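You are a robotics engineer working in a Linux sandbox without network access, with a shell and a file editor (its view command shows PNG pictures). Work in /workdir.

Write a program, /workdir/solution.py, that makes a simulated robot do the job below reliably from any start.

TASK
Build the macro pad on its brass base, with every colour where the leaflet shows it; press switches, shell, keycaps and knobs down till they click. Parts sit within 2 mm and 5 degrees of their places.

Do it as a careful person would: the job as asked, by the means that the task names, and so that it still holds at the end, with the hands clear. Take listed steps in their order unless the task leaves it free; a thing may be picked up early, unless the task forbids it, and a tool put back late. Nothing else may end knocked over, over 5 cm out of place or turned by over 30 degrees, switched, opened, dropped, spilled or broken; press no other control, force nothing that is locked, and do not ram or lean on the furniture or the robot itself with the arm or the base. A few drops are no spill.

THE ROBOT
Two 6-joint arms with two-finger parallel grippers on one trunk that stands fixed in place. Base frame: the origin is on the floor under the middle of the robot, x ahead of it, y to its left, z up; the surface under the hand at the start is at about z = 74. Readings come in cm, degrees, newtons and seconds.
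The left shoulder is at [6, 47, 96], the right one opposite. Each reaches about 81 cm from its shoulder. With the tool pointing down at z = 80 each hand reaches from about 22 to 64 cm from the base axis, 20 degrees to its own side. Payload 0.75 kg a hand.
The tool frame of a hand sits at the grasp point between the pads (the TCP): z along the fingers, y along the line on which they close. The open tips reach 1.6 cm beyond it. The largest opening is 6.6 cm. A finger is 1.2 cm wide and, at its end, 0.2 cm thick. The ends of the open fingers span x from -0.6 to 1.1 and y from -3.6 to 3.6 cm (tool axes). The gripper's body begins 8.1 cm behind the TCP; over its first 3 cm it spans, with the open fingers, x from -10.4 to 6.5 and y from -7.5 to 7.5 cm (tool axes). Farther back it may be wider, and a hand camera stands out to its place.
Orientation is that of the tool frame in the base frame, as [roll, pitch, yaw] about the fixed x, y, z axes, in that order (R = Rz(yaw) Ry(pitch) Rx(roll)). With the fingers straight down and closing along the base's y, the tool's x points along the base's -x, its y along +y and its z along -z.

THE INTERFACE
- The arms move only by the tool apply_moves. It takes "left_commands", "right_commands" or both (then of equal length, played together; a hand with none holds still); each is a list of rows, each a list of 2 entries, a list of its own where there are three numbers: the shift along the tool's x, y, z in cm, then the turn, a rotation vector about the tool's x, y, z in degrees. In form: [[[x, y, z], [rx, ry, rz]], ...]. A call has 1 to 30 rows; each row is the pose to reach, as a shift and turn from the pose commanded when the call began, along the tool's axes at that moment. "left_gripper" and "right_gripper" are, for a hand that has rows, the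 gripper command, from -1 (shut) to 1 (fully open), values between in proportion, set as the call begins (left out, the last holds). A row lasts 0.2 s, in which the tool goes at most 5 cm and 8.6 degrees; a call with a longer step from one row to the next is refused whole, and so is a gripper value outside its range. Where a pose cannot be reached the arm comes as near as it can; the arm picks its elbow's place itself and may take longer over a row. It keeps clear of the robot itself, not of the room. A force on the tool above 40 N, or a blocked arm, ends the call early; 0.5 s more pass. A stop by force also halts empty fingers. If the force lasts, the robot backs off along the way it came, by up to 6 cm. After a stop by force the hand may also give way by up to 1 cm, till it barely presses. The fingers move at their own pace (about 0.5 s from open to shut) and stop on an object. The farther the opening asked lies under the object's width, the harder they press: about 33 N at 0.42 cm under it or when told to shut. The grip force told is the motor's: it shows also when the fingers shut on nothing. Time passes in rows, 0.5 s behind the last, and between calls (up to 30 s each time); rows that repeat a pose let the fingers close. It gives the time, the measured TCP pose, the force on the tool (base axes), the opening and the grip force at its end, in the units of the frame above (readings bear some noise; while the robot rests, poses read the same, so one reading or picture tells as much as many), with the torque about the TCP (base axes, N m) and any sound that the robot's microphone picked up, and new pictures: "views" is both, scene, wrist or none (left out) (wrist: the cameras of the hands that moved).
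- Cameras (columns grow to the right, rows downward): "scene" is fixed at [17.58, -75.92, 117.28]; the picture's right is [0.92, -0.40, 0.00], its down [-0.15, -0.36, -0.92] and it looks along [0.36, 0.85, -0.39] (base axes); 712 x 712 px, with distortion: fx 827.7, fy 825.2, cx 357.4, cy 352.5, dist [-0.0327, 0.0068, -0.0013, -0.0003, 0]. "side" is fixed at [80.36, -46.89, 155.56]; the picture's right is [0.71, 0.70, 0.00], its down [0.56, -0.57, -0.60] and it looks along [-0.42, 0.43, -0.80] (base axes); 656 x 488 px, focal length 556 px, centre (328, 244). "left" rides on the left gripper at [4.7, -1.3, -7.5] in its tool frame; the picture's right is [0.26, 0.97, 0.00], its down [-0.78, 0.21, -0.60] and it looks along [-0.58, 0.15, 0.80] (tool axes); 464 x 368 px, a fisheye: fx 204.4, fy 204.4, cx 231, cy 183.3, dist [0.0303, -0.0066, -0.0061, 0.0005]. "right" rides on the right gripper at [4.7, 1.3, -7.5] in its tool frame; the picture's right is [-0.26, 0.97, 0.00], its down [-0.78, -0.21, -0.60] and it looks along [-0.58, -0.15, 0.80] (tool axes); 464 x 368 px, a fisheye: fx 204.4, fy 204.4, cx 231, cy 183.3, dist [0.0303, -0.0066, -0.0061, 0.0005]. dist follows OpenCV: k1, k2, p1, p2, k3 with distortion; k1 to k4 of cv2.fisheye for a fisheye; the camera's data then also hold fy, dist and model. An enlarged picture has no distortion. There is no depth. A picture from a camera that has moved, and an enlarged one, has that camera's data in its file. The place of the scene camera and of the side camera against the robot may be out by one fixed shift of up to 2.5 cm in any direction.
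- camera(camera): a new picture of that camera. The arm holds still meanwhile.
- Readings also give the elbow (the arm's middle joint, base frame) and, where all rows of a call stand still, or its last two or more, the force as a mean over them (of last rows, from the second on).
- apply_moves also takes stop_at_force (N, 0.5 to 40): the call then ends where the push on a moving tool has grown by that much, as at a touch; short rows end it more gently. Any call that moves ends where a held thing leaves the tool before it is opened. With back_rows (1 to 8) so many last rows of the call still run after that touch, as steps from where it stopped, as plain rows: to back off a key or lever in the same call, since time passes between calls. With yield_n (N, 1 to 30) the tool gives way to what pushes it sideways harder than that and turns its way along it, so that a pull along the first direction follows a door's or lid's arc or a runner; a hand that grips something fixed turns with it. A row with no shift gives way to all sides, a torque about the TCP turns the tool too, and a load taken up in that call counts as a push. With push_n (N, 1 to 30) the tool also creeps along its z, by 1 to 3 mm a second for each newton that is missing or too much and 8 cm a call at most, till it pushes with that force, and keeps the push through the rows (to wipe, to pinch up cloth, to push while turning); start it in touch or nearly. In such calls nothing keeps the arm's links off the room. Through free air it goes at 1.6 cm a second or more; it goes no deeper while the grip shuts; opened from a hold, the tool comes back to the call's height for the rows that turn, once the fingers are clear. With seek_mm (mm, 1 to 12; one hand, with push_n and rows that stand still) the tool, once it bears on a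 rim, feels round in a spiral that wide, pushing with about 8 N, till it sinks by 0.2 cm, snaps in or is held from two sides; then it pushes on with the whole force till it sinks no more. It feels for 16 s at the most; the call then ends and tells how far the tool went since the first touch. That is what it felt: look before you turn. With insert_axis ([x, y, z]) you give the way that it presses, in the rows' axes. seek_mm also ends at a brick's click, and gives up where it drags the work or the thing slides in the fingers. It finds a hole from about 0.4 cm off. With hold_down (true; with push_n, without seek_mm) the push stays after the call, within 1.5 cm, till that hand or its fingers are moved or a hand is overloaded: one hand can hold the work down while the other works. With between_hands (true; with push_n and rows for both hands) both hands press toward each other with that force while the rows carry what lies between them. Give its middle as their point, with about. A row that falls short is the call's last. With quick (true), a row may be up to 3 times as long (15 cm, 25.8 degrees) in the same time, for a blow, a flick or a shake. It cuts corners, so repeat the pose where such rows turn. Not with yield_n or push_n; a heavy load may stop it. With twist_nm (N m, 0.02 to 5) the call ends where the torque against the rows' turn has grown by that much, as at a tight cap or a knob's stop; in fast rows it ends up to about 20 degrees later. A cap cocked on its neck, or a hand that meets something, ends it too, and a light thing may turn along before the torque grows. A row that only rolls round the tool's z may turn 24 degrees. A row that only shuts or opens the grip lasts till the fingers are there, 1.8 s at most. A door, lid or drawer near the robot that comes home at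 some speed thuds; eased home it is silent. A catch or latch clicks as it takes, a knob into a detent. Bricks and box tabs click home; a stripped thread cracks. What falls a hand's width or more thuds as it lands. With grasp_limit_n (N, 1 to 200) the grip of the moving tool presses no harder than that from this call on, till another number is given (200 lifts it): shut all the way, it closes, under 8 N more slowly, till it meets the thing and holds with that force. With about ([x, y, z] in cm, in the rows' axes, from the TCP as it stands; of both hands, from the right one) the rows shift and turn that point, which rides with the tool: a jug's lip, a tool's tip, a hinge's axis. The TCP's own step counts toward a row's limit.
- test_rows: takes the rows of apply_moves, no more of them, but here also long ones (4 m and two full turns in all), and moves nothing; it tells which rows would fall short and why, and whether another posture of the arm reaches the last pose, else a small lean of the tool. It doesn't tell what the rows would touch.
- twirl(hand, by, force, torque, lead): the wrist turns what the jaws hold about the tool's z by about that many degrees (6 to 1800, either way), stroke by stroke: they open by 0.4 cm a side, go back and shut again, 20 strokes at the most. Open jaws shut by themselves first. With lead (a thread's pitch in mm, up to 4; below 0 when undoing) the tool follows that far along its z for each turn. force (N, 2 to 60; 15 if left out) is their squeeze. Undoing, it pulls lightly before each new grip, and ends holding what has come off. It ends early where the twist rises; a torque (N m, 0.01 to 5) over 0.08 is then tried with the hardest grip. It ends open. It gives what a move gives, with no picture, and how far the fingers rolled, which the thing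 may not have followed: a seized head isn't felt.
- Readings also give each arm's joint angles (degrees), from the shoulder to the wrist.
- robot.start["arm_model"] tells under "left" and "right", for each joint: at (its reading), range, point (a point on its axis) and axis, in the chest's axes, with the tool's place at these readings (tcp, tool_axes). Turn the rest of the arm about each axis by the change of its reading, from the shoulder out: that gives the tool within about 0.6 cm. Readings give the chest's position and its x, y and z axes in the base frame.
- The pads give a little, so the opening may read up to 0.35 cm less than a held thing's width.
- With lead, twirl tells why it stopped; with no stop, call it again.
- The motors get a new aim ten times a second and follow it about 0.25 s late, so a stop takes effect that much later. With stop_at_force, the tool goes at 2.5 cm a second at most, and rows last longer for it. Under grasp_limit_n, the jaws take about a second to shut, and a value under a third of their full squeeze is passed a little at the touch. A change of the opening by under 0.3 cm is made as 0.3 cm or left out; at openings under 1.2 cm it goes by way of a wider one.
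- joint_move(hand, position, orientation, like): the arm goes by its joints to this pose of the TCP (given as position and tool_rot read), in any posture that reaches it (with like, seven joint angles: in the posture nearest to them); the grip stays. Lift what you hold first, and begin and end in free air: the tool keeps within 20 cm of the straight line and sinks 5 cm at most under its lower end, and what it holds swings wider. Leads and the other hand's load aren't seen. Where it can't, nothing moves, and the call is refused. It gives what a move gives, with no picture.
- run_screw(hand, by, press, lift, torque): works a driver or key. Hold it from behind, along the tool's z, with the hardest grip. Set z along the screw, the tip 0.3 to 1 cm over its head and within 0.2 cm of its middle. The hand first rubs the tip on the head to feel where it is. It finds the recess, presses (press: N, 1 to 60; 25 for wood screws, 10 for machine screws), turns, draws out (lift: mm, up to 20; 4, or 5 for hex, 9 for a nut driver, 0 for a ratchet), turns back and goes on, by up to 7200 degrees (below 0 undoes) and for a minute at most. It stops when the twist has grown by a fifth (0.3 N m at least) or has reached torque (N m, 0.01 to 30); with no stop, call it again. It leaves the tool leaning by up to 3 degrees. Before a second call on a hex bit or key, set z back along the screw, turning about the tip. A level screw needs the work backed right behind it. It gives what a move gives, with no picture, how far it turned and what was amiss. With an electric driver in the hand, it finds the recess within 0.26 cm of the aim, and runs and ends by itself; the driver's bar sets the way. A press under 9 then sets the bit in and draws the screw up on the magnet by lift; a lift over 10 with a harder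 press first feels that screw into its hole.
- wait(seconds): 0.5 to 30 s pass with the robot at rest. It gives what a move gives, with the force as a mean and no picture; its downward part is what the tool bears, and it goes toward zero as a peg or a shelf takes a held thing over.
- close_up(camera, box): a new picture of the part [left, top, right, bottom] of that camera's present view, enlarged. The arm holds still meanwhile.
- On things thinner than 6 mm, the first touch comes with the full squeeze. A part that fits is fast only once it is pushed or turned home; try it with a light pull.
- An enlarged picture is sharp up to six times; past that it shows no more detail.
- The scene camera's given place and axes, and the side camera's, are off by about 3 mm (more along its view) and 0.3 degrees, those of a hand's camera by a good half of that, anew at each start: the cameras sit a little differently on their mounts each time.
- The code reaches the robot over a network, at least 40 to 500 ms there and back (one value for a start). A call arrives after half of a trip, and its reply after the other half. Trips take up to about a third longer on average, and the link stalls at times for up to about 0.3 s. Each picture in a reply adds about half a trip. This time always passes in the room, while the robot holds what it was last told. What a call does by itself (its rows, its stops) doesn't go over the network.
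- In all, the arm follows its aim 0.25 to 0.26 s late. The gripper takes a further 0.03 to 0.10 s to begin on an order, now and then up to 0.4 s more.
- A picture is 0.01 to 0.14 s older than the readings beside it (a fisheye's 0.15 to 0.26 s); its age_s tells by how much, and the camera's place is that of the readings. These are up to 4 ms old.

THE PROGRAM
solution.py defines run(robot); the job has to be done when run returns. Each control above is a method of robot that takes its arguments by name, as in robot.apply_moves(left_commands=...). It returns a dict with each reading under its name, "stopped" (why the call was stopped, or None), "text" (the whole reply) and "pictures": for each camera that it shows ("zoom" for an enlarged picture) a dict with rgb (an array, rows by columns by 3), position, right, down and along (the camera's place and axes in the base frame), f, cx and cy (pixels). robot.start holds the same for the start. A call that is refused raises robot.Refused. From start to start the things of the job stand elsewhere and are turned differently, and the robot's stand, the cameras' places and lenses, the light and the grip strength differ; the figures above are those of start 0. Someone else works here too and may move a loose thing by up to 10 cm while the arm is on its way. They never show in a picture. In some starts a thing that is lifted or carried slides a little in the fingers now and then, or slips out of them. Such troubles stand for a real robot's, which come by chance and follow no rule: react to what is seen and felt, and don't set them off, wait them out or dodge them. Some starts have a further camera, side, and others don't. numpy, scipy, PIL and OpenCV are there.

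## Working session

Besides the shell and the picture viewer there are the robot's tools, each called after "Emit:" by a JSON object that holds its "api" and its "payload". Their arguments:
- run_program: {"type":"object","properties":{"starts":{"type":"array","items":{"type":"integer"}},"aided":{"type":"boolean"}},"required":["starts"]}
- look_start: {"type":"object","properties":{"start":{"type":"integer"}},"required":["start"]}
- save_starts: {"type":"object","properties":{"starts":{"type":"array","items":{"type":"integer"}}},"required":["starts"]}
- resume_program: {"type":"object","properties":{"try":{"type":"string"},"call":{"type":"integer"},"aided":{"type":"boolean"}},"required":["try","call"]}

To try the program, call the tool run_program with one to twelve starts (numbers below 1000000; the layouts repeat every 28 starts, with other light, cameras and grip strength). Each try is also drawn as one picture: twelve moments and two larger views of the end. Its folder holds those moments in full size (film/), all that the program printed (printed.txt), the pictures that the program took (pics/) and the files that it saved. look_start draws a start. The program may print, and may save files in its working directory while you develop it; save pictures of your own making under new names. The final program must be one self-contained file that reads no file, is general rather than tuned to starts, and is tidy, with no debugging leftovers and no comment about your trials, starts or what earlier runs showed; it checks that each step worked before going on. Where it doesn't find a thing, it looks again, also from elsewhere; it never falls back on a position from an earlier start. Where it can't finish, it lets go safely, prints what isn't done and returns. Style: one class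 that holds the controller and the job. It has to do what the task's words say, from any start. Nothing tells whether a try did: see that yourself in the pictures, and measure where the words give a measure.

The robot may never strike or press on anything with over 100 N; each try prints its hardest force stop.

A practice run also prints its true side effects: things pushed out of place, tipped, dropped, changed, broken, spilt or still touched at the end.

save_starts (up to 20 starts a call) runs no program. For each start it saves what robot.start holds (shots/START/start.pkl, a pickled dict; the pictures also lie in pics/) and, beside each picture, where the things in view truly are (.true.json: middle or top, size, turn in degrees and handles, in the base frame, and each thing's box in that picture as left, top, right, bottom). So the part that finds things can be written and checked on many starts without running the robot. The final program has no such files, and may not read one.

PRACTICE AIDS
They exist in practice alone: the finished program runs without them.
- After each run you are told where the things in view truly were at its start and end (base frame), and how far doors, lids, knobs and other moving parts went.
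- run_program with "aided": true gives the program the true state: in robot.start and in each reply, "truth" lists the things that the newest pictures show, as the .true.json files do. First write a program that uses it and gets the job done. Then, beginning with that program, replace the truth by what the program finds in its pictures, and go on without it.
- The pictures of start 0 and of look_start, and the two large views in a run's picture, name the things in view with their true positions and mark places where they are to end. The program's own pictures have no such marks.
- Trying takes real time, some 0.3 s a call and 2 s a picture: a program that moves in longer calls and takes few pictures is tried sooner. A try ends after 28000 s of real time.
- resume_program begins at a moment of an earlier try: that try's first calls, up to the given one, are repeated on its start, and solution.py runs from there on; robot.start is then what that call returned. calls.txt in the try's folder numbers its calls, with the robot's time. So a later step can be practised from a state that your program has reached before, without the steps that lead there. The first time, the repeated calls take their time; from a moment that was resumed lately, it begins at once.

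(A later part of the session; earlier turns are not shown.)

```bash
cd /workdir && cat src/00_head.py src/10_geometry.py src/20_parts.py
```

```text
"""Builds the macro pad on its brass base.

Every thing is found by fitting the edges of its shape to pictures from the hand cameras. A part is put in by
measuring both it and the pad in the same camera, so that the errors of the arm's readings drop out.
Lengths are in centimetres, angles in degrees and forces in newtons.
"""
import re
from types import SimpleNamespace

import cv2
import numpy as np
from scipy.spatial import ConvexHull
from scipy.spatial.transform import Rotation


# ---------------------------------------------------------------- frames

def frame(p=(0, 0, 0), turn=(0, 0, 0)):
    """Rigid transform from a place (cm) and a rotation vector (degrees)."""
    T = np.eye(4)
    T[:3, :3] = Rotation.from_rotvec(turn, degrees=True).as_matrix()
    T[:3, 3] = p
    return T


def inv(T):
    out = np.eye(4)
    out[:3, :3] = T[:3, :3].T
    out[:3, 3] = -T[:3, :3].T @ T[:3, 3]
    return out


def apply(T, points):
    return np.asarray(points, float) @ T[:3, :3].T + T[:3, 3]


def turn_of(T):
    return Rotation.from_matrix(T[:3, :3]).as_rotvec(degrees=True)


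def yaw_of(T):
    return np.degrees(np.arctan2(T[1, 0], T[0, 0]))


def tilt_of(T):
    return np.degrees(np.arccos(np.clip(T[2, 2], -1, 1)))


def wrap(angle):
    return (angle + 180) % 360 - 180


def shifted(T, by):
    return frame(by) @ T


def levelled(T, z):
    return frame((*T[:2, 3], z), (0, 0, yaw_of(T)))


def apart(a, b):
    """Distance between two places, seen from above."""
    return np.hypot(a[0] - b[0], a[1] - b[1])


def unit(v):
    return v / (np.linalg.norm(v, axis=-1, keepdims=True) + 1e-12)


# ---------------------------------------------------------------- shapes
# A shape is a set of convex solids, which hide what lies behind them, and of
# points along its edges. An edge point is a row of: place, direction, the
# normals of the two faces that meet there, 1 for a crease or 0 for an edge
# that shows in outline only, and the length of edge that the point stands for.

def shape(*pieces):
    return SimpleNamespace(edges=np.vstack([np.zeros((0, 14))] + [p.edges for p in pieces]),
                           solids=[s for p in pieces for s in p.solids])


def edge_points(a, b, n1, n2, crease, step):
    length = np.linalg.norm(b - a)
    if length < 1e-4:
        return np.zeros((0, 14))
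    n = max(1, int(np.ceil(length / step - 0.013)))
    places = a + np.outer((np.arange(n) + 0.5) / n, b - a)
    return np.hstack([places, np.tile(np.r_[(b - a) / length, n1, n2, crease, length / n], (n, 1))])


def solid(points):
    points = np.asarray(points, float)
    planes = np.unique(np.round(ConvexHull(points).equations, 4), axis=0)
    middle = (points.min(0) + points.max(0)) / 2
    hull = SimpleNamespace(planes=planes, middle=middle, radius=np.linalg.norm(points - middle, axis=1).max())
    return SimpleNamespace(edges=np.zeros((0, 14)), solids=[hull])


def block(xs, ys, zs):
    return solid([(x, y, z) for x in xs for y in ys for z in zs])


def outline(z, hx, hy, r, at=(0, 0)):
    """Corners of a rounded rectangle; with r = hx = hy it is a circle."""
    angles = np.radians(np.linspace(0, 90, 7))
    quarters = [np.c_[sx * (hx - r) + r * np.cos(angles + k * np.pi / 2),
                      sy * (hy - r) + r * np.sin(angles + k * np.pi / 2)]
                for k, (sx, sy) in enumerate([(1, 1), (-1, 1), (-1, -1), (1, -1)])]
    flat = np.vstack(quarters) + at
    return np.c_[flat, np.full(len(flat), z)]


def body(rings, creases, sharp=0, step=0.1, hides=True):
    """Convex body through anticlockwise rings of corners, from the lowest ring to the highest."""
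    rings = np.array(rings, float)
    rings = rings[:, np.linalg.norm(np.roll(rings, -1, 1) - rings, axis=2).max(0) > 1e-4]
    ahead = np.roll(rings, -1, 1)
    sides = unit(np.cross(ahead[1:] - rings[:-1], rings[1:] - ahead[:-1]))
    cap = np.tile([0, 0, 1.0], (1, rings.shape[1], 1))
    faces = np.concatenate([-cap, sides, cap])
    rows = []
    for k, crease in enumerate(creases):
        for i in range(rings.shape[1]):
            rows.append(edge_points(rings[k, i], ahead[k, i], faces[k, i], faces[k + 1, i], crease, step))
            if k:
                rows.append(edge_points(rings[k - 1, i], rings[k, i], faces[k, i - 1], faces[k, i], sharp, step))
    return SimpleNamespace(edges=np.vstack(rows), solids=solid(rings.reshape(-1, 3)).solids if hides else [])


def loft(levels, at=(0, 0), step=0.1, hides=True):
    """Convex body through level outlines, each (z, half x, half y, corner radius, crease)."""
    return body([outline(*level[:4], at) for level in levels], [level[4] for level in levels], 0, step, hides)


def slab(z0, z1, hx, hy, r, at=(0, 0), step=0.1, foot=1, hides=True):
    return loft([(z0, hx, hy, r, foot), (z1, hx, hy, r, 1)], at, step, hides)


def drawn(corners, step=0.1):
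    """Closed line on a face that looks up: the rim of a hole or a printed mark."""
    corners, up = np.asarray(corners, float), np.array([0, 0, 1.0])
    rows = [edge_points(a, b, up, up, 1, step) for a, b in zip(corners, np.roll(corners, -1, 0))]
    return SimpleNamespace(edges=np.vstack(rows), solids=[])


def moved(form, T):
    edges = form.edges.copy()
    edges[:, :3] = apply(T, edges[:, :3])
    for k in (3, 6, 9):
        edges[:, k:k + 3] = edges[:, k:k + 3] @ T[:3, :3].T
    return SimpleNamespace(edges=edges, solids=[
        SimpleNamespace(planes=s.planes @ inv(T), middle=apply(T, s.middle), radius=s.radius) for s in form.solids])


def grown(form, by):
    """The solids of a shape, each made larger all round."""
    return SimpleNamespace(edges=form.edges, solids=[
        SimpleNamespace(planes=s.planes - (0, 0, 0, by), middle=s.middle, radius=s.radius + 2 * by)
        for s in form.solids])


def hidden(form, eye, points):
    """Which points the solids of a shape hide from an eye, all in the shape's frame."""
    out = np.zeros(len(points), bool)
    rays = points - eye
    length = np.linalg.norm(rays, axis=1)
    rays = rays / length[:, None]
    for s in form.solids:
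        reach = s.middle - eye
        near = np.flatnonzero(~out & (reach @ reach - (rays @ reach) ** 2 < s.radius ** 2))
        if len(near):
            slope = rays[near] @ s.planes[:, :3].T
            cross = -(s.planes[:, :3] @ eye + s.planes[:, 3] + 0.006) / np.where(np.abs(slope) < 1e-9, 1e-9, slope)
            enter = np.where(slope < 0, cross, 0).max(1)
            leave = np.minimum(np.where(slope >= 0, cross, np.inf).min(1), length[near])
            out[near[enter < leave]] = True
    return out


def clearance(form, points):
    """About how far the nearest of the points lies outside the solids of a shape."""
    return min((points @ s.planes[:, :3].T + s.planes[:, 3]).max(1).min() for s in form.solids)


def doubt_of(shift, turn):
    """Covariance of a pose that may be off by about these amounts (cm, degrees) along and about its own axes."""
    return np.diag(np.r_[np.broadcast_to(shift, 3), np.broadcast_to(turn, 3)] ** 2.0)


def lever(T):
    """How a small shift and turn of a frame that stands at T show in the frame around it."""
    out = np.zeros((6, 6))
    out[:3, :3] = out[3:, 3:] = T[:3, :3]
    out[:3, 3:] = np.radians(np.cross(np.eye(3), T[:3, 3])) @ T[:3, :3]
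    return out


def change_of(T):
    return np.r_[T[:3, 3], turn_of(T)]


# ---------------------------------------------------------------- the hand and the parts

def finger_shape(opening):
    """Both fingers in the tool frame: two wedges, and blocks for their knuckles."""
    pieces = []
    for side in (1, -1):
        rings = []
        for z, x0, x1, y0, y1 in ((-3.48, -1.92, 1.84, 0.5, 2.41), (1.52, -0.11, 0.88, 0.007, 0.195)):
            ya, yb = sorted([side * (opening / 2 + y0), side * (opening / 2 + y1)])
            rings.append([(x0, ya, z), (x1, ya, z), (x1, yb, z), (x0, yb, z)])
        pieces.append(body(rings, [0, 1], sharp=1))
        knuckle = ((0.6, -3.2), (2.0, -3.2), (3.2, -4.9), (3.3, -6.3), (2.3, -7.3), (0.6, -7.3))
        pieces.append(solid([(x, side * (opening / 2 + y), z) for x, z in knuckle for y in (0.48, 2.7)]))
        pieces.append(block((-3.2, 2.0), (side * (opening / 2 + 0.48), side * (opening / 2 + 2.7)), (-8, -3.4)))
    return shape(*pieces, block((-10.4, 2.0), (-7.5, 7.5), (-11, -7.9)))


# A part's own frame has z up from its underside. On the pad, x runs from the keys to the knobs.
PITCH = 1.905
SLOTS = [-6.4 + PITCH * k for k in range(5)]
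SHAFTS = [3.9, 6.7]
PINS = [(-8.0, -1.2), (8.0, -1.2)]
FINE = 0.05


def ring(z, r, at=(0, 0), step=0.1):
    return drawn(outline(z, r, r, r, at), step)


def post(levels, at=(0, 0), step=0.1):
    """Round body through levels of (z, radius, crease)."""
    return loft([(z, r, r, r, crease) for z, r, crease in levels], at, step)


def fourfold(z, corners):
    """Printed mark made of a quarter's corners, repeated round the middle."""
    turns = [(1, 0), (0, 1), (-1, 0), (0, -1)]
    return drawn([(c * x - s * y, s * x + c * y, z) for c, s in turns for x, y in corners], FINE)


def base_shape():
    posts = [(x, y) for x in (-8, 8) for y in (-1.2, 1.2)] + [(0, -1.4), (0, 1.4)]
    return shape(loft([(0.16, 9.1, 2.6, 0.45, 1), (1.04, 9.1, 2.6, 0.45, 0), (1.09, 9.05, 2.55, 0.4, 1)]),
                 *[post([(1.09, 0.41, 1), (1.5, 0.41, 1)], at) for at in posts],
                 *[post([(1.5, 0.19, 0), (1.97, 0.19, 0), (2.3, 0.04, 0)], at) for at in PINS])


def board_shape():
    return shape(slab(0, 0.16, 8.6, 2.1, 0.3, foot=0),
                 *[ring(0.16, r, at) for at in PINS for r in (0.22, 0.373)],
                 *[ring(0.16, 0.22, (x, 0)) for x in SLOTS],
                 *[slab(0.16, 0.76, 0.58, 0.58, 0.02, (x, 0)) for x in SHAFTS],
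                 *[post([(0.76, 0.305, 0), (2.17, 0.305, 0), (2.35, 0.2, 1)], (x, 0)) for x in SHAFTS])


def plate_shape():
    return shape(slab(0.35, 0.5, 8.6, 2.1, 0.3, foot=0), block((-8.5, 8.5), (-2, 2), (0.02, 0.35)),
                 *[ring(0.5, 0.22, at) for at in PINS],
                 *[drawn(outline(0.5, 0.71, 0.71, 0.01, (x, 0))) for x in SLOTS + SHAFTS])


def shell_shape():
    return shape(slab(0, 1.6, 9.1, 2.6, 0.45), drawn(outline(1.6, 4.81, 1.02, 0.02, (SLOTS[2], 0))),
                 *[ring(1.6, 0.44, (x, 0)) for x in SHAFTS])


def switch_shape():
    return shape(post([(-0.3, 0.112, 1), (-0.19, 0.18, 0), (0, 0.18, 1)], step=FINE),
                 loft([(0, 0.6, 0.6, 0.05, 1), (0.2, 0.69, 0.69, 0.05, 0), (0.5, 0.69, 0.69, 0.05, 0)], step=FINE),
                 slab(0.5, 0.61, 0.78, 0.78, 0.02, step=FINE),
                 loft([(0.61, 0.697, 0.697, 0.09, 1), (1.125, 0.643, 0.643, 0.11, 1), (1.18, 0.53, 0.53, 0.06, 0)],
                      step=FINE),
                 slab(1.18, 1.52, 0.194, 0.056, 0.01, step=FINE, foot=0),
                 slab(1.18, 1.52, 0.056, 0.194, 0.01, step=FINE, foot=0),
                 drawn(outline(1.18, 0.331, 0.331, 0.01), FINE))


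def keycap_shape(colour):
    top = 1.175
    mark = {"red": ring(top, 0.35, step=FINE),
            "yellow": fourfold(top, [(0.46, 0), (0.11, 0.11)]),
            "green": fourfold(top, [(0.41, -0.1), (0.41, 0.1), (0.1, 0.1)]),
            "blue": fourfold(top, [(0.41, 0)]),
            "grey": fourfold(top, [(0.295, 0.295)])}[colour]
    levels = [(0, 0.904, 0.904, 0.08, 1), (0.522, 0.884, 0.884, 0.09, 0), (1.1, 0.755, 0.755, 0.21, 0),
              (top, 0.653, 0.653, 0.17, 0)]
    hollow = moved(shape(drawn(outline(0, 0.775, 0.775, 0.06), FINE), ring(-0.12, 0.288, step=FINE)), DOWN)
    return shape(loft(levels, step=FINE, hides=False), mark, hollow,
                 solid(np.vstack([outline(max(z, 0.12), hx, hy, r) for z, hx, hy, r, _ in levels])))


def knob_shape():
    return shape(post([(0, 0.942, 1), (1.4, 0.942, 1), (1.49, 0.851, 1)], step=FINE),
                 moved(ring(0, 0.302, step=FINE), DOWN))


def tray_shape(hx, hy, *rails):
    """A floor with a rim round it and rails on it."""
    rims = [block((s * hx, s * (hx - 0.3)), (-hy, hy), (0, 1.4)) for s in (1, -1)]
    rims += [block((-hx, hx), (s * hy, s * (hy - 0.3)), (0, 1.4)) for s in (1, -1)]
    return shape(slab(0, 1.4, hx, hy, 0.6, step=0.3, hides=False), block((-hx, hx), (-hy, hy), (0, 0.4)), *rims, *rails)


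# Each colour as the logarithms of red and blue over green, and of its brightness over the table's.
TONES = {"teal": (-0.83, 0.01, -0.3), "orange": (0.53, -0.59, 0), "purple": (0.37, 0.68, -0.2), "pink": (0.43, 0.21, 0),
         "white": (0, 0, 0.05), "red": (0.68, 0, 0), "yellow": (0.09, -0.79, 0.1), "green": (-0.53, -0.35, -0.2),
         "blue": (-0.24, 0.46, 0), "grey": (0, 0.03, -0.2), "gold": (0.13, -0.42, -0.1), "silver": (0, 0, -0.1),
         "brass": (0.24, -0.77, -0.15), "cream": (0.03, -0.03, 0.15), "black": (0, 0, -0.9)}

# half: half its length and width; corner: their radius; face: height of the outline that shows from above;
# rest: how high above the table it usually lies; period: the turn after which it looks the same;
# good: the least score that a fit of its shape must have; tips: height of the fingertips that hold it;
# squeeze: their force; seat: its height on the base; entry: how far above that it starts to mate;
# free: how near to its seat it must slide unforced; button: where a fingertip presses it till it clicks.
KINDS = {name: dict(zip("half corner face rest period good tips squeeze seat entry free button".split(), row))
         for name, *row in [
    ("base", (9.1, 2.6), 0.45, 1.0, 0.0, 360, 0.38, 0.5, 20, 0.0, 0.0, 0.0, None),
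    ("case tray", (11.75, 12.75), 0.6, 1.2, 0.0, 180, 0.47, 0.75, 200, 0.0, 0.0, 0.0, None),
    ("key tray", (11.75, 8.75), 0.6, 1.2, 0.0, 180, 0.55, 0.75, 200, 0.0, 0.0, 0.0, None),
    ("board", (8.6, 2.1), 0.3, 0.2, 1.2, 360, 0.55, -0.3, 200, 1.5, 0.9, 0.25, None),
    ("plate", (8.6, 2.1), 0.3, 0.5, 1.2, 360, 0.6, 0.05, 200, 1.66, 0.85, 0.2, None),
    ("switch", (0.78, 0.78), 0.1, 0.7, 1.2, 90, 0.3, 0.38, 30, 1.66, 0.8, 0.3, (0, 0, 1.52)),
    ("shell", (9.1, 2.6), 0.45, 1.5, 1.2, 360, 0.6, 0.65, 200, 1.1, 2.1, 0.45, (0, -1.8, 1.6)),
    ("keycap", (0.9, 0.9), 0.1, 0.5, 0.4, 90, 0.5, 0.22, 20, 2.76, 0.7, 0.25, (0, 0, 1.17)),
    ("knob", (0.95, 0.95), 0.95, 1.0, 0.4, 0, 0.42, 0.55, 200, 2.88, 1.0, 0.3, (0, 0, 1.5))]}

# Where else the fingertips can hold a large part that has no room beside it, and the width that they grip there:
# the board by an encoder, the plate and the shell between an opening and their side.
RIBS = {"board": [((SHAFTS[0], 0, 0.35), 1.16)],
        "plate": [((SLOTS[3], side * 1.405, 0.1), 1.39) for side in (-1, 1)],
        "shell": [((0, side * 1.81, 0.9), 1.58) for side in (-1, 1)]}


def things_of_the_job():
    """The base, the two trays, and then the parts in the leaflet's order, each at its place along the base."""
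    switches = zip(("teal", "orange", "purple", "pink", "white"), SLOTS)
    keycaps = zip(("red", "yellow", "green", "blue", "grey"), SLOTS)
    rails = [slab(0.4, 1.2, 0.275, 11.8, 0.01, (x, 0), step=0.3, foot=0) for x in (-5, 5)]
    rows = [("brass", "base", base_shape(), 0),
            ("black", "case tray", tray_shape(11.75, 12.75, *rails), 0),
            ("black", "key tray", tray_shape(11.75, 8.75, block((-9.9, 9.9), (4.4, 5.6), (0, 1.2))), 0),
            ("green", "board", board_shape(), 0), ("silver", "plate", plate_shape(), 0),
            *[(colour, "switch", switch_shape(), x) for colour, x in switches], ("cream", "shell", shell_shape(), 0),
            *[(colour, "keycap", keycap_shape(colour), x) for colour, x in keycaps],
            *[(colour, "knob", knob_shape(), x) for colour, x in zip(("gold", "silver"), SHAFTS)]]
    return [SimpleNamespace(name=f"{colour} {kind}", colour=colour, kind=kind, form=form, pose=None, known=False,
                            small=KINDS[kind]["half"][0] < 2, top=form.edges[:, 2].max(), home=None, clicked=False,
                            hand=None, source=None, snags=[], place=frame((x, 0, KINDS[kind]["seat"])), **KINDS[kind])
            for colour, kind, form, x in rows]
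```

```bash
cd /workdir && cat src/30_vision.py src/35_arm.py
```

```text
# ---------------------------------------------------------------- pictures

def view_of(picture):
    """A picture with its camera's place and the colour slopes that edges are sought in."""
    T = np.eye(4)
    T[:3, :3] = Rotation.from_matrix(np.array([picture[k] for k in ("right", "down", "along")]).T).as_matrix()
    T[:3, 3] = picture["position"]
    rgb = np.ascontiguousarray(picture["rgb"], np.uint8)
    return SimpleNamespace(rgb=rgb, T=T, f=np.array([picture["f"], picture.get("fy", picture["f"])], float),
                           c=np.array([picture["cx"], picture["cy"]], float) - 0.5,
                           model=picture.get("model"), dist=picture.get("dist"), slopes=None)


def halved(view):
    rows, columns = (n // 2 for n in view.rgb.shape[:2])
    rgb = cv2.resize(view.rgb[:2 * rows, :2 * columns], (columns, rows), interpolation=cv2.INTER_AREA)
    return SimpleNamespace(**{**vars(view), "rgb": rgb, "f": view.f / 2, "c": (view.c - 0.5) / 2, "slopes": None})


def project(view, points):
    """Pixels of points given in the camera's own frame."""
    x, y, z = np.moveaxis(points, -1, 0)
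    if view.model == "fisheye":
        rho = np.hypot(x, y) + 1e-9
        theta = np.arctan2(rho, z)
        scale = np.minimum(theta, 1.4)
        scale = theta * (1 + sum(k * scale ** (2 * i + 2) for i, k in enumerate(view.dist))) / rho
        x, y = x * scale, y * scale
    else:
        z = np.maximum(z, 1e-3)
        x, y = x / z, y / z
        if view.model == "radial":
            k1, k2, p1, p2, k3 = view.dist
            r = np.minimum(x * x + y * y, 1.0)
            s = 1 + k1 * r + k2 * r ** 2 + k3 * r ** 3
            x, y = x * s + 2 * p1 * x * y + p2 * (r + 2 * x * x), y * s + p1 * (r + 2 * y * y) + 2 * p2 * x * y
    return np.stack([x, y], -1) * view.f + view.c


def in_picture(view, pixels, margin=4):
    rows, columns = view.rgb.shape[:2]
    inside = (pixels > margin).all(-1) & (pixels < np.array([columns, rows]) - 1 - margin).all(-1)
    if view.model == "fisheye":
        inside &= np.linalg.norm(pixels - view.c, axis=-1) < columns * 0.475
    return inside


def sample(image, pixels):
    pixels = pixels.astype(np.float32)
    return cv2.remap(image, pixels[..., 0], pixels[..., 1], cv2.INTER_LINEAR, borderMode=cv2.BORDER_REPLICATE)


def slopes_of(view):
    if view.slopes is None:
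        light = cv2.GaussianBlur(view.rgb.astype(np.float32), (0, 0), 0.9)
        level = np.sqrt(light + 6)
        grey = level.mean(2, keepdims=True)
        level = grey + 1.6 * (level - grey)
        view.slopes = [cv2.Sobel(level, cv2.CV_32F, *d, ksize=3) / 8 for d in ((1, 0), (0, 1))]
    return view.slopes


def seen_edges(view, form, pose, others, gap=4.0):
    """Edge points of a shape that a view should show, about `gap` pixels apart.

    Gives their rows in form.edges, pixels, picture normals, how they move along
    these normals as the shape shifts and turns (cm, degrees), and their weights.
    """
    to_camera = inv(view.T) @ pose
    eye = inv(to_camera)[:3, 3]
    e = form.edges
    look = unit(eye - e[:, :3])
    a, b = (look * e[:, 6:9]).sum(1), (look * e[:, 9:12]).sum(1)
    rows = np.flatnonzero((a * b < 0) | ((e[:, 12] > 0) & (np.minimum(a, b) > 0.05)))
    rows = rows[in_picture(view, project(view, apply(to_camera, e[rows, :3])))]
    places = e[rows, :3]
    pixels = project(view, apply(to_camera, places))
    shift = np.stack([project(view, apply(to_camera, places + 0.01 * d)) - pixels for d in np.eye(3)], -1) / 0.01
    along = np.einsum("nij,nj->ni", shift, e[rows, 3:6])
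    length = np.linalg.norm(along, axis=1) * e[rows, 13]
    keep = np.diff(np.floor(np.cumsum(np.r_[0, length]) / gap)) > 0
    keep[keep] = ~hidden(form, eye, places[keep])
    for other, other_pose in others:
        T = inv(other_pose) @ pose
        keep[keep] = ~hidden(other, apply(T, eye), apply(T, places[keep]))
    normal = unit(along[keep])[:, ::-1] * [1, -1]
    move = np.einsum("ni,nij->nj", normal, shift[keep])
    move = np.hstack([move, np.radians(np.cross(places[keep], move))])
    return SimpleNamespace(rows=rows[keep], pixels=pixels[keep], normal=normal, move=move,
                           weight=np.clip(length[keep] / gap, 1, 2))


def edge_peaks(view, points, reach, most=6):
    """The likeliest picture edges across each point: their offsets in pixels and strengths (0 to 1)."""
    offsets = np.arange(-reach - 1, reach + 2)
    along = points.normal[:, ::-1] * [-1, 1]
    line = points.pixels[:, None] + offsets[None, :, None] * points.normal[:, None]
    gx, gy = (sum(sample(g, line + k * along[:, None]) for k in (-1.5, 0, 1.5)) / 3 for g in slopes_of(view))
    nx, ny = points.normal[:, 0, None, None], points.normal[:, 1, None, None]
    across = np.sqrt(((gx * nx + gy * ny) ** 2).mean(2))
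    askew = ((gx * ny - gy * nx) ** 2).mean(2)[:, 1:-1]
    left, mid, right = across[:, :-2], across[:, 1:-1], across[:, 2:]
    strength = (0.75 * mid ** 2 / (mid ** 2 + 0.13 ** 2) + 0.25 * mid / (mid + 0.6)) \
        * np.exp(-askew / (mid ** 2 + 1e-6) / 0.25) * ((mid > left) & (mid >= right))
    strength *= in_picture(view, line[:, 1:-1], 1)
    place = offsets[1:-1] + np.clip(0.5 * (right - left) / (2 * mid - left - right + 1e-9), -0.5, 0.5)
    best = np.argsort(-strength, 1)[:, :most]
    return np.take_along_axis(place, best, 1), np.take_along_axis(strength, best, 1)


def best_shift(move, weight, place, strength, root, rng):
    """Small change of pose that lays most edge points on picture edges, by narrowing random search.

    The change is root @ u, with u expected to be about normal.
    """
    gain = move @ root
    spread = np.sqrt((gain ** 2).sum(1))
    reach = int(np.abs(place).max()) + 2
    grid = np.arange(-reach, reach + 0.25, 0.5, dtype=np.float32)
    gaps = (grid[None, None] - place[:, :, None].astype(np.float32)) ** 2
    first = np.arange(len(move)) * len(grid)
    pool = np.zeros((1, gain.shape[1]))
    blur = max(1.0, float(np.median(spread)) * 0.35)
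    size = 1.2
    for level in range(9):
        table = (strength[:, :, None].astype(np.float32) * np.exp(gaps / (-2 * blur ** 2))).max(1)
        table[:, [0, -1]] = 0
        table = (table - table.mean(1, keepdims=True) * 0.5) * weight[:, None]
        count = 1500 if level == 0 else 500
        noise = rng.normal(size=(count, gain.shape[1]))
        if level:
            stiff = np.eye(gain.shape[1]) / size ** 2 + gain.T @ gain / (len(gain) * blur ** 2) * 3
            noise = noise @ np.linalg.cholesky(np.linalg.inv(stiff)).T
        tries = np.vstack([pool, pool[rng.integers(len(pool), size=count)] + noise * (1 if level else size)])
        cell = np.clip(((tries @ gain.T + reach) * 2 + 0.5).astype(np.int32), 0, len(grid) - 1)
        score = table.ravel()[cell + first].sum(1) / weight.sum() - 0.004 * (tries ** 2).sum(1)
        pool = tries[np.argsort(-score)[:max(4, 40 - 6 * level)]]
        blur, size = max(1.0, blur * 0.7), size * 0.85
    return root @ pool[0]


def fit(views, form, pose, doubt, others=(), seed=0):
    """Pose of a shape that best lays its edges on those in the views.

    `doubt` is the covariance of the first guess, as a shift and turn in the shape's
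    own frame. Gives the pose, its covariance, the share of the edge points that
    found an edge (`score`), and how many more did than would by chance (`evidence`).
    """
    rng, guess = np.random.default_rng(seed), pose
    root = np.linalg.cholesky(doubt)
    belief = np.linalg.inv(doubt)
    for narrow in (1.0, 0.3, 0.1, 0.0, 0.0):
        seen = [(v, seen_edges(v, form, pose, others)) for v in views]
        seen = [(v, s) for v, s in seen if len(s.rows)]
        if sum(len(s.rows) for _, s in seen) < 12:
            return SimpleNamespace(pose=guess, doubt=doubt, score=0.0, evidence=0.0)
        spreads = [narrow * np.median(np.linalg.norm(s.move @ root, axis=1)) for _, s in seen]
        if 0 < narrow < 1 and max(spreads) < 1.5:
            continue
        for k, (view, points) in enumerate(seen):
            while spreads[k] > 20 and len(points.rows) > 30:
                view, spreads[k] = halved(view), spreads[k] / 2
                points = seen_edges(view, form, pose, others)
            seen[k] = view, points
        seen = [(v, s) for v, s in seen if len(s.rows)]
        move = np.vstack([s.move for _, s in seen])
        weight = np.concatenate([s.weight for _, s in seen])
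        back = inv(pose) @ guess
        mean = np.r_[back[:3, 3], turn_of(back)]
        reach = int(np.clip(3 * max(spreads) + 4, 4, 64))
        peaks = [edge_peaks(v, s, reach, 9 if reach > 20 else 4) for v, s in seen]
        place, strength = (np.vstack(p) for p in zip(*peaks))
        change = np.zeros(6)
        if narrow:
            few = slice(None, None, 1 + len(move) // 300)
            change = best_shift(move[few], weight[few], place[few], strength[few], root * narrow, rng)
        for blur in (1.5, 1.2, 1.0, 0.8, 0.8, 0.8):
            miss = place - (move @ change)[:, None]
            like = strength * np.exp(-0.5 * (miss / blur) ** 2)
            share = like / (like.sum(1, keepdims=True) + 0.15)
            pull = share.sum(1) * weight * min(1.0, 60 / weight.sum()) / 0.7 ** 2
            aim = (share * place).sum(1) / (share.sum(1) + 1e-9)
            info = belief + (move.T * pull) @ move
            change = np.linalg.solve(info, belief @ mean + move.T @ (pull * aim))
        pose = pose @ frame(change[:3], change[3:])
    found = (strength * np.exp(-0.5 * ((place - (move @ change)[:, None]) / 1.2) ** 2)).max(1)
    return SimpleNamespace(pose=pose, doubt=np.linalg.inv(info), score=found @ weight / weight.sum(),
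                           evidence=(found - 0.25) @ weight)


def fit_anyhow(views, thing, middle, ray, others):
    """The best fit of a small thing that lies at any tilt and yaw, with its middle near a point of a line of sight."""
    doubt = doubt_of(0.25, 6)
    doubt[:3, :3] += 0.3 * np.outer(unit(ray), unit(ray))
    fits = []
    for tilt in np.linspace(0, 180, 8):
        for yaw in range(0, 360 if tilt % 180 else thing.period or 1, 18):
            pose = frame(middle, (0, 0, yaw)) @ frame(turn=(0, tilt, 0)) @ frame((0, 0, -thing.top / 2))
            own = lever(inv(pose) @ frame(middle))
            fits.append(fit(views, thing.form, pose, own @ doubt @ own.T, others))
    return max(fits, key=lambda found: found.evidence)


def tone_of(rgb):
    light = np.log(rgb.astype(np.float32) + 12)
    return np.stack([light[..., 0] - light[..., 1], light[..., 2] - light[..., 1], light.max(-1)], -1)


def likeness(tone, colour):
    """How nearly tones, measured against the table's, match a colour or a deeper shade of it (0 to 1)."""
    want = np.array(TONES[colour])
    depth = np.clip(tone[..., :2] @ want[:2] / (want[:2] @ want[:2] + 0.02), 1, 1.5)[..., None]
    hue = ((tone[..., :2] - depth * want[:2]) ** 2).sum(-1) / (0.13 + 0.25 * np.hypot(*want[:2])) ** 2
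    return np.exp(-0.5 * (hue + ((tone[..., 2] - want[2]) / 0.45) ** 2))


def shown(view, points, others):
    """Pixels of points in the room, and which of them the view shows."""
    pixels = project(view, apply(inv(view.T), points))
    seen = in_picture(view, pixels, 2)
    for form, pose in others:
        seen[seen] = ~hidden(form, apply(inv(pose), view.T[:3, 3]), apply(inv(pose), points[seen]))
    return pixels, seen


def level_grid(middle, reach, cell):
    steps = np.arange(-int(reach / cell), int(reach / cell) + 1) * cell
    return np.stack(np.meshgrid(steps, steps, [0]), -1)[:, :, 0] + middle


def table_tone(view, middle, others):
    """Tone of the bare table round a point: most of what lies there is grey, and the table is the lighter part."""
    pixels, seen = shown(view, level_grid(middle, 22, 0.5), others)
    tone = tone_of(sample(view.rgb, pixels)[seen])
    return np.r_[np.median(tone[:, :2], 0), np.percentile(tone[:, 2], 75)]


def sightings(view, thing, middle, white, others, most=4, within=18):
    """Scores and level poses of the likeliest places of a thing round a point of the table, by outline and colour."""
    size = np.hypot(*thing.half)
    cell = np.clip(size / 35, 0.13, 0.35)
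    grid = level_grid(middle + (0, 0, thing.rest + thing.face), within + size, cell)
    pixels, seen = shown(view, grid, others)
    plan = sample(cv2.GaussianBlur(view.rgb.astype(np.float32), (0, 0), 0.3 + 2 * cell), pixels)
    seen = cv2.erode(seen.astype(np.float32), np.ones((5, 5)))
    gx, gy = (cv2.Sobel(np.sqrt(plan + 6), cv2.CV_32F, *d, ksize=3) / 8 for d in ((1, 0), (0, 1)))
    power = (gx ** 2 + gy ** 2).mean(2) + 0.25 ** 2
    layers = [seen * layer for layer in ((gx ** 2 - gy ** 2).mean(2) / power, (2 * gx * gy).mean(2) / power,
                                         likeness(tone_of(plan) - white, thing.colour))]
    rim = drawn(outline(0, *thing.half, thing.corner), cell / 2).edges
    reach = int(size / cell) + 3
    best, yaws = np.zeros(seen.shape), np.zeros(seen.shape)
    for yaw in np.arange(0, min(max(thing.period, 1), 180), np.degrees(2 * cell / size)):
        turn = frame(turn=(0, 0, yaw))
        cells = np.round(apply(turn, rim[:, :3])[:, :2] / cell).astype(np.int32) + reach
        twice = 2 * (np.arctan2(rim[:, 4], rim[:, 3]) + np.radians(yaw + 90))
        masks = np.zeros((3, 2 * reach + 1, 2 * reach + 1), np.float32)
        np.add.at(masks[0], (cells[:, 1], cells[:, 0]), np.cos(twice) / len(rim))
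        np.add.at(masks[1], (cells[:, 1], cells[:, 0]), np.sin(twice) / len(rim))
        cv2.fillConvexPoly(masks[2], cv2.convexHull(cells), 1)
        masks[2] /= masks[2].sum()
        across, aslant, colour = (cv2.filter2D(layer.astype(np.float32), -1, mask, borderType=cv2.BORDER_CONSTANT)
                                  for layer, mask in zip(layers, masks))
        blob = (colour - cv2.GaussianBlur(colour, (0, 0), 2 * size / cell)).clip(0) * thing.small
        score = (cv2.GaussianBlur(across + aslant, (0, 0), 0.7) + 0.5 * blob) * colour
        yaws[score > best] = yaw
        best = np.maximum(best, score)
    found = []
    while len(found) < most and best.max() > max([0.1] + [score / 2.5 for score, _ in found]):
        k = np.unravel_index(best.argmax(), best.shape)
        found.append((best[k], frame(grid[k] - (0, 0, thing.face), (0, 0, yaws[k]))))
        best[np.linalg.norm(grid - grid[k], axis=2) < 1.5 * min(thing.half)] = 0
    return found


def colour_seen(views, thing, pose, white, others, colours):
    """Which of some colours a thing has, judged where it doesn't glare."""
    pixels = []
    for view in views:
        mask = np.zeros(view.rgb.shape[:2], np.uint8)
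        rim = seen_edges(view, thing.form, pose, others).pixels
        if len(rim) > 2:
            cv2.fillConvexPoly(mask, cv2.convexHull(rim.astype(np.int32)), 1)
            pixels.append(view.rgb[cv2.erode(mask, np.ones((7, 7))) > 0])
    pixels = np.vstack(pixels)
    weight = np.where(pixels.max(1) < 235, 1, 0.05)
    hue = (weight @ tone_of(pixels) / (weight.sum() + 1e-9) - white)[:2]
    return min(colours, key=lambda colour: np.linalg.norm(hue - 0.8 * np.array(TONES[colour][:2])))
# ---------------------------------------------------------------- arms

JOINTS = [0, 1, 3, 4, 5, 6]
DOWN = frame(turn=(180, 0, 0))


def tool_of(reading, hand):
    T = frame(reading[hand + "_position"])
    T[:3, :3] = Rotation.from_euler("xyz", reading[hand + "_tool_rot"], degrees=True).as_matrix()
    return T


def chain_of(start, hand):
    model = start["arm_model"][hand]
    chest = np.array(start["chest position"])
    tool = frame(chest + model["tcp"])
    tool[:3, :3] = Rotation.from_matrix(np.array(model["tool_axes"]).T).as_matrix()
    at, limits, points, axes = (np.array(model[key], float)[JOINTS] for key in ("at", "range", "point", "axis"))
    axes = unit(axes)
    return SimpleNamespace(at=at, limits=limits, points=points + chest, axes=axes, tool=tool,
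                           skews=np.cross(np.eye(3), axes[:, None]))


def forward(chain, joints):
    """Tool pose, and how it shifts (cm) and turns (degrees) for a degree of each joint."""
    T, axes, points = np.eye(4), [], []
    for axis, point, skew, angle in zip(chain.axes, chain.points, chain.skews, np.radians(joints - chain.at)):
        axes.append(T[:3, :3] @ axis)
        points.append(apply(T, point))
        link = np.eye(4)
        link[:3, :3] += np.sin(angle) * skew + (1 - np.cos(angle)) * skew @ skew
        link[:3, 3] = point - link[:3, :3] @ point
        T = T @ link
    T = T @ chain.tool
    return T, np.hstack([np.radians(np.cross(axes, T[:3, 3] - points)), axes]).T


def gap(T, goal):
    """Shift and turn from one pose to another, in the base's axes."""
    return np.r_[goal[:3, 3] - T[:3, 3], turn_of(goal @ inv(T))]


def backward(chain, goal, joints):
    """Joint angles near the given ones that reach a pose, or None."""
    for _ in range(25):
        T, rates = forward(chain, joints)
        miss = gap(T, goal)
        if np.abs(miss).max() < 1e-4:
            return joints
        step = np.linalg.solve(rates.T @ rates + 1e-7 * np.eye(6), rates.T @ miss)
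        joints = joints + step * min(1.0, 20 / np.abs(step).max())
    return None


def step_without(joint, rates, miss):
    """The step of all joints but one that best makes up a miss."""
    return np.insert(np.linalg.lstsq(np.delete(rates, joint, 1), miss, rcond=None)[0], joint, 0)


def between(T, goal, share):
    way = gap(T, goal) * share
    out = frame(turn=way[3:]) @ T
    out[:3, 3] = T[:3, 3] + way[:3]
    return out


def steps_for(T, goal, length, angle):
    way = gap(T, goal)
    return int(np.ceil(max(np.linalg.norm(way[:3]) / length, np.linalg.norm(way[3:]) / angle, 0.5)))


def rows_for(start, poses):
    """Poses as rows of a move: shifts and turns along the axes of the pose that it starts from."""
    return [change_of(inv(start) @ T).reshape(2, 3).tolist() for T in poses]
```

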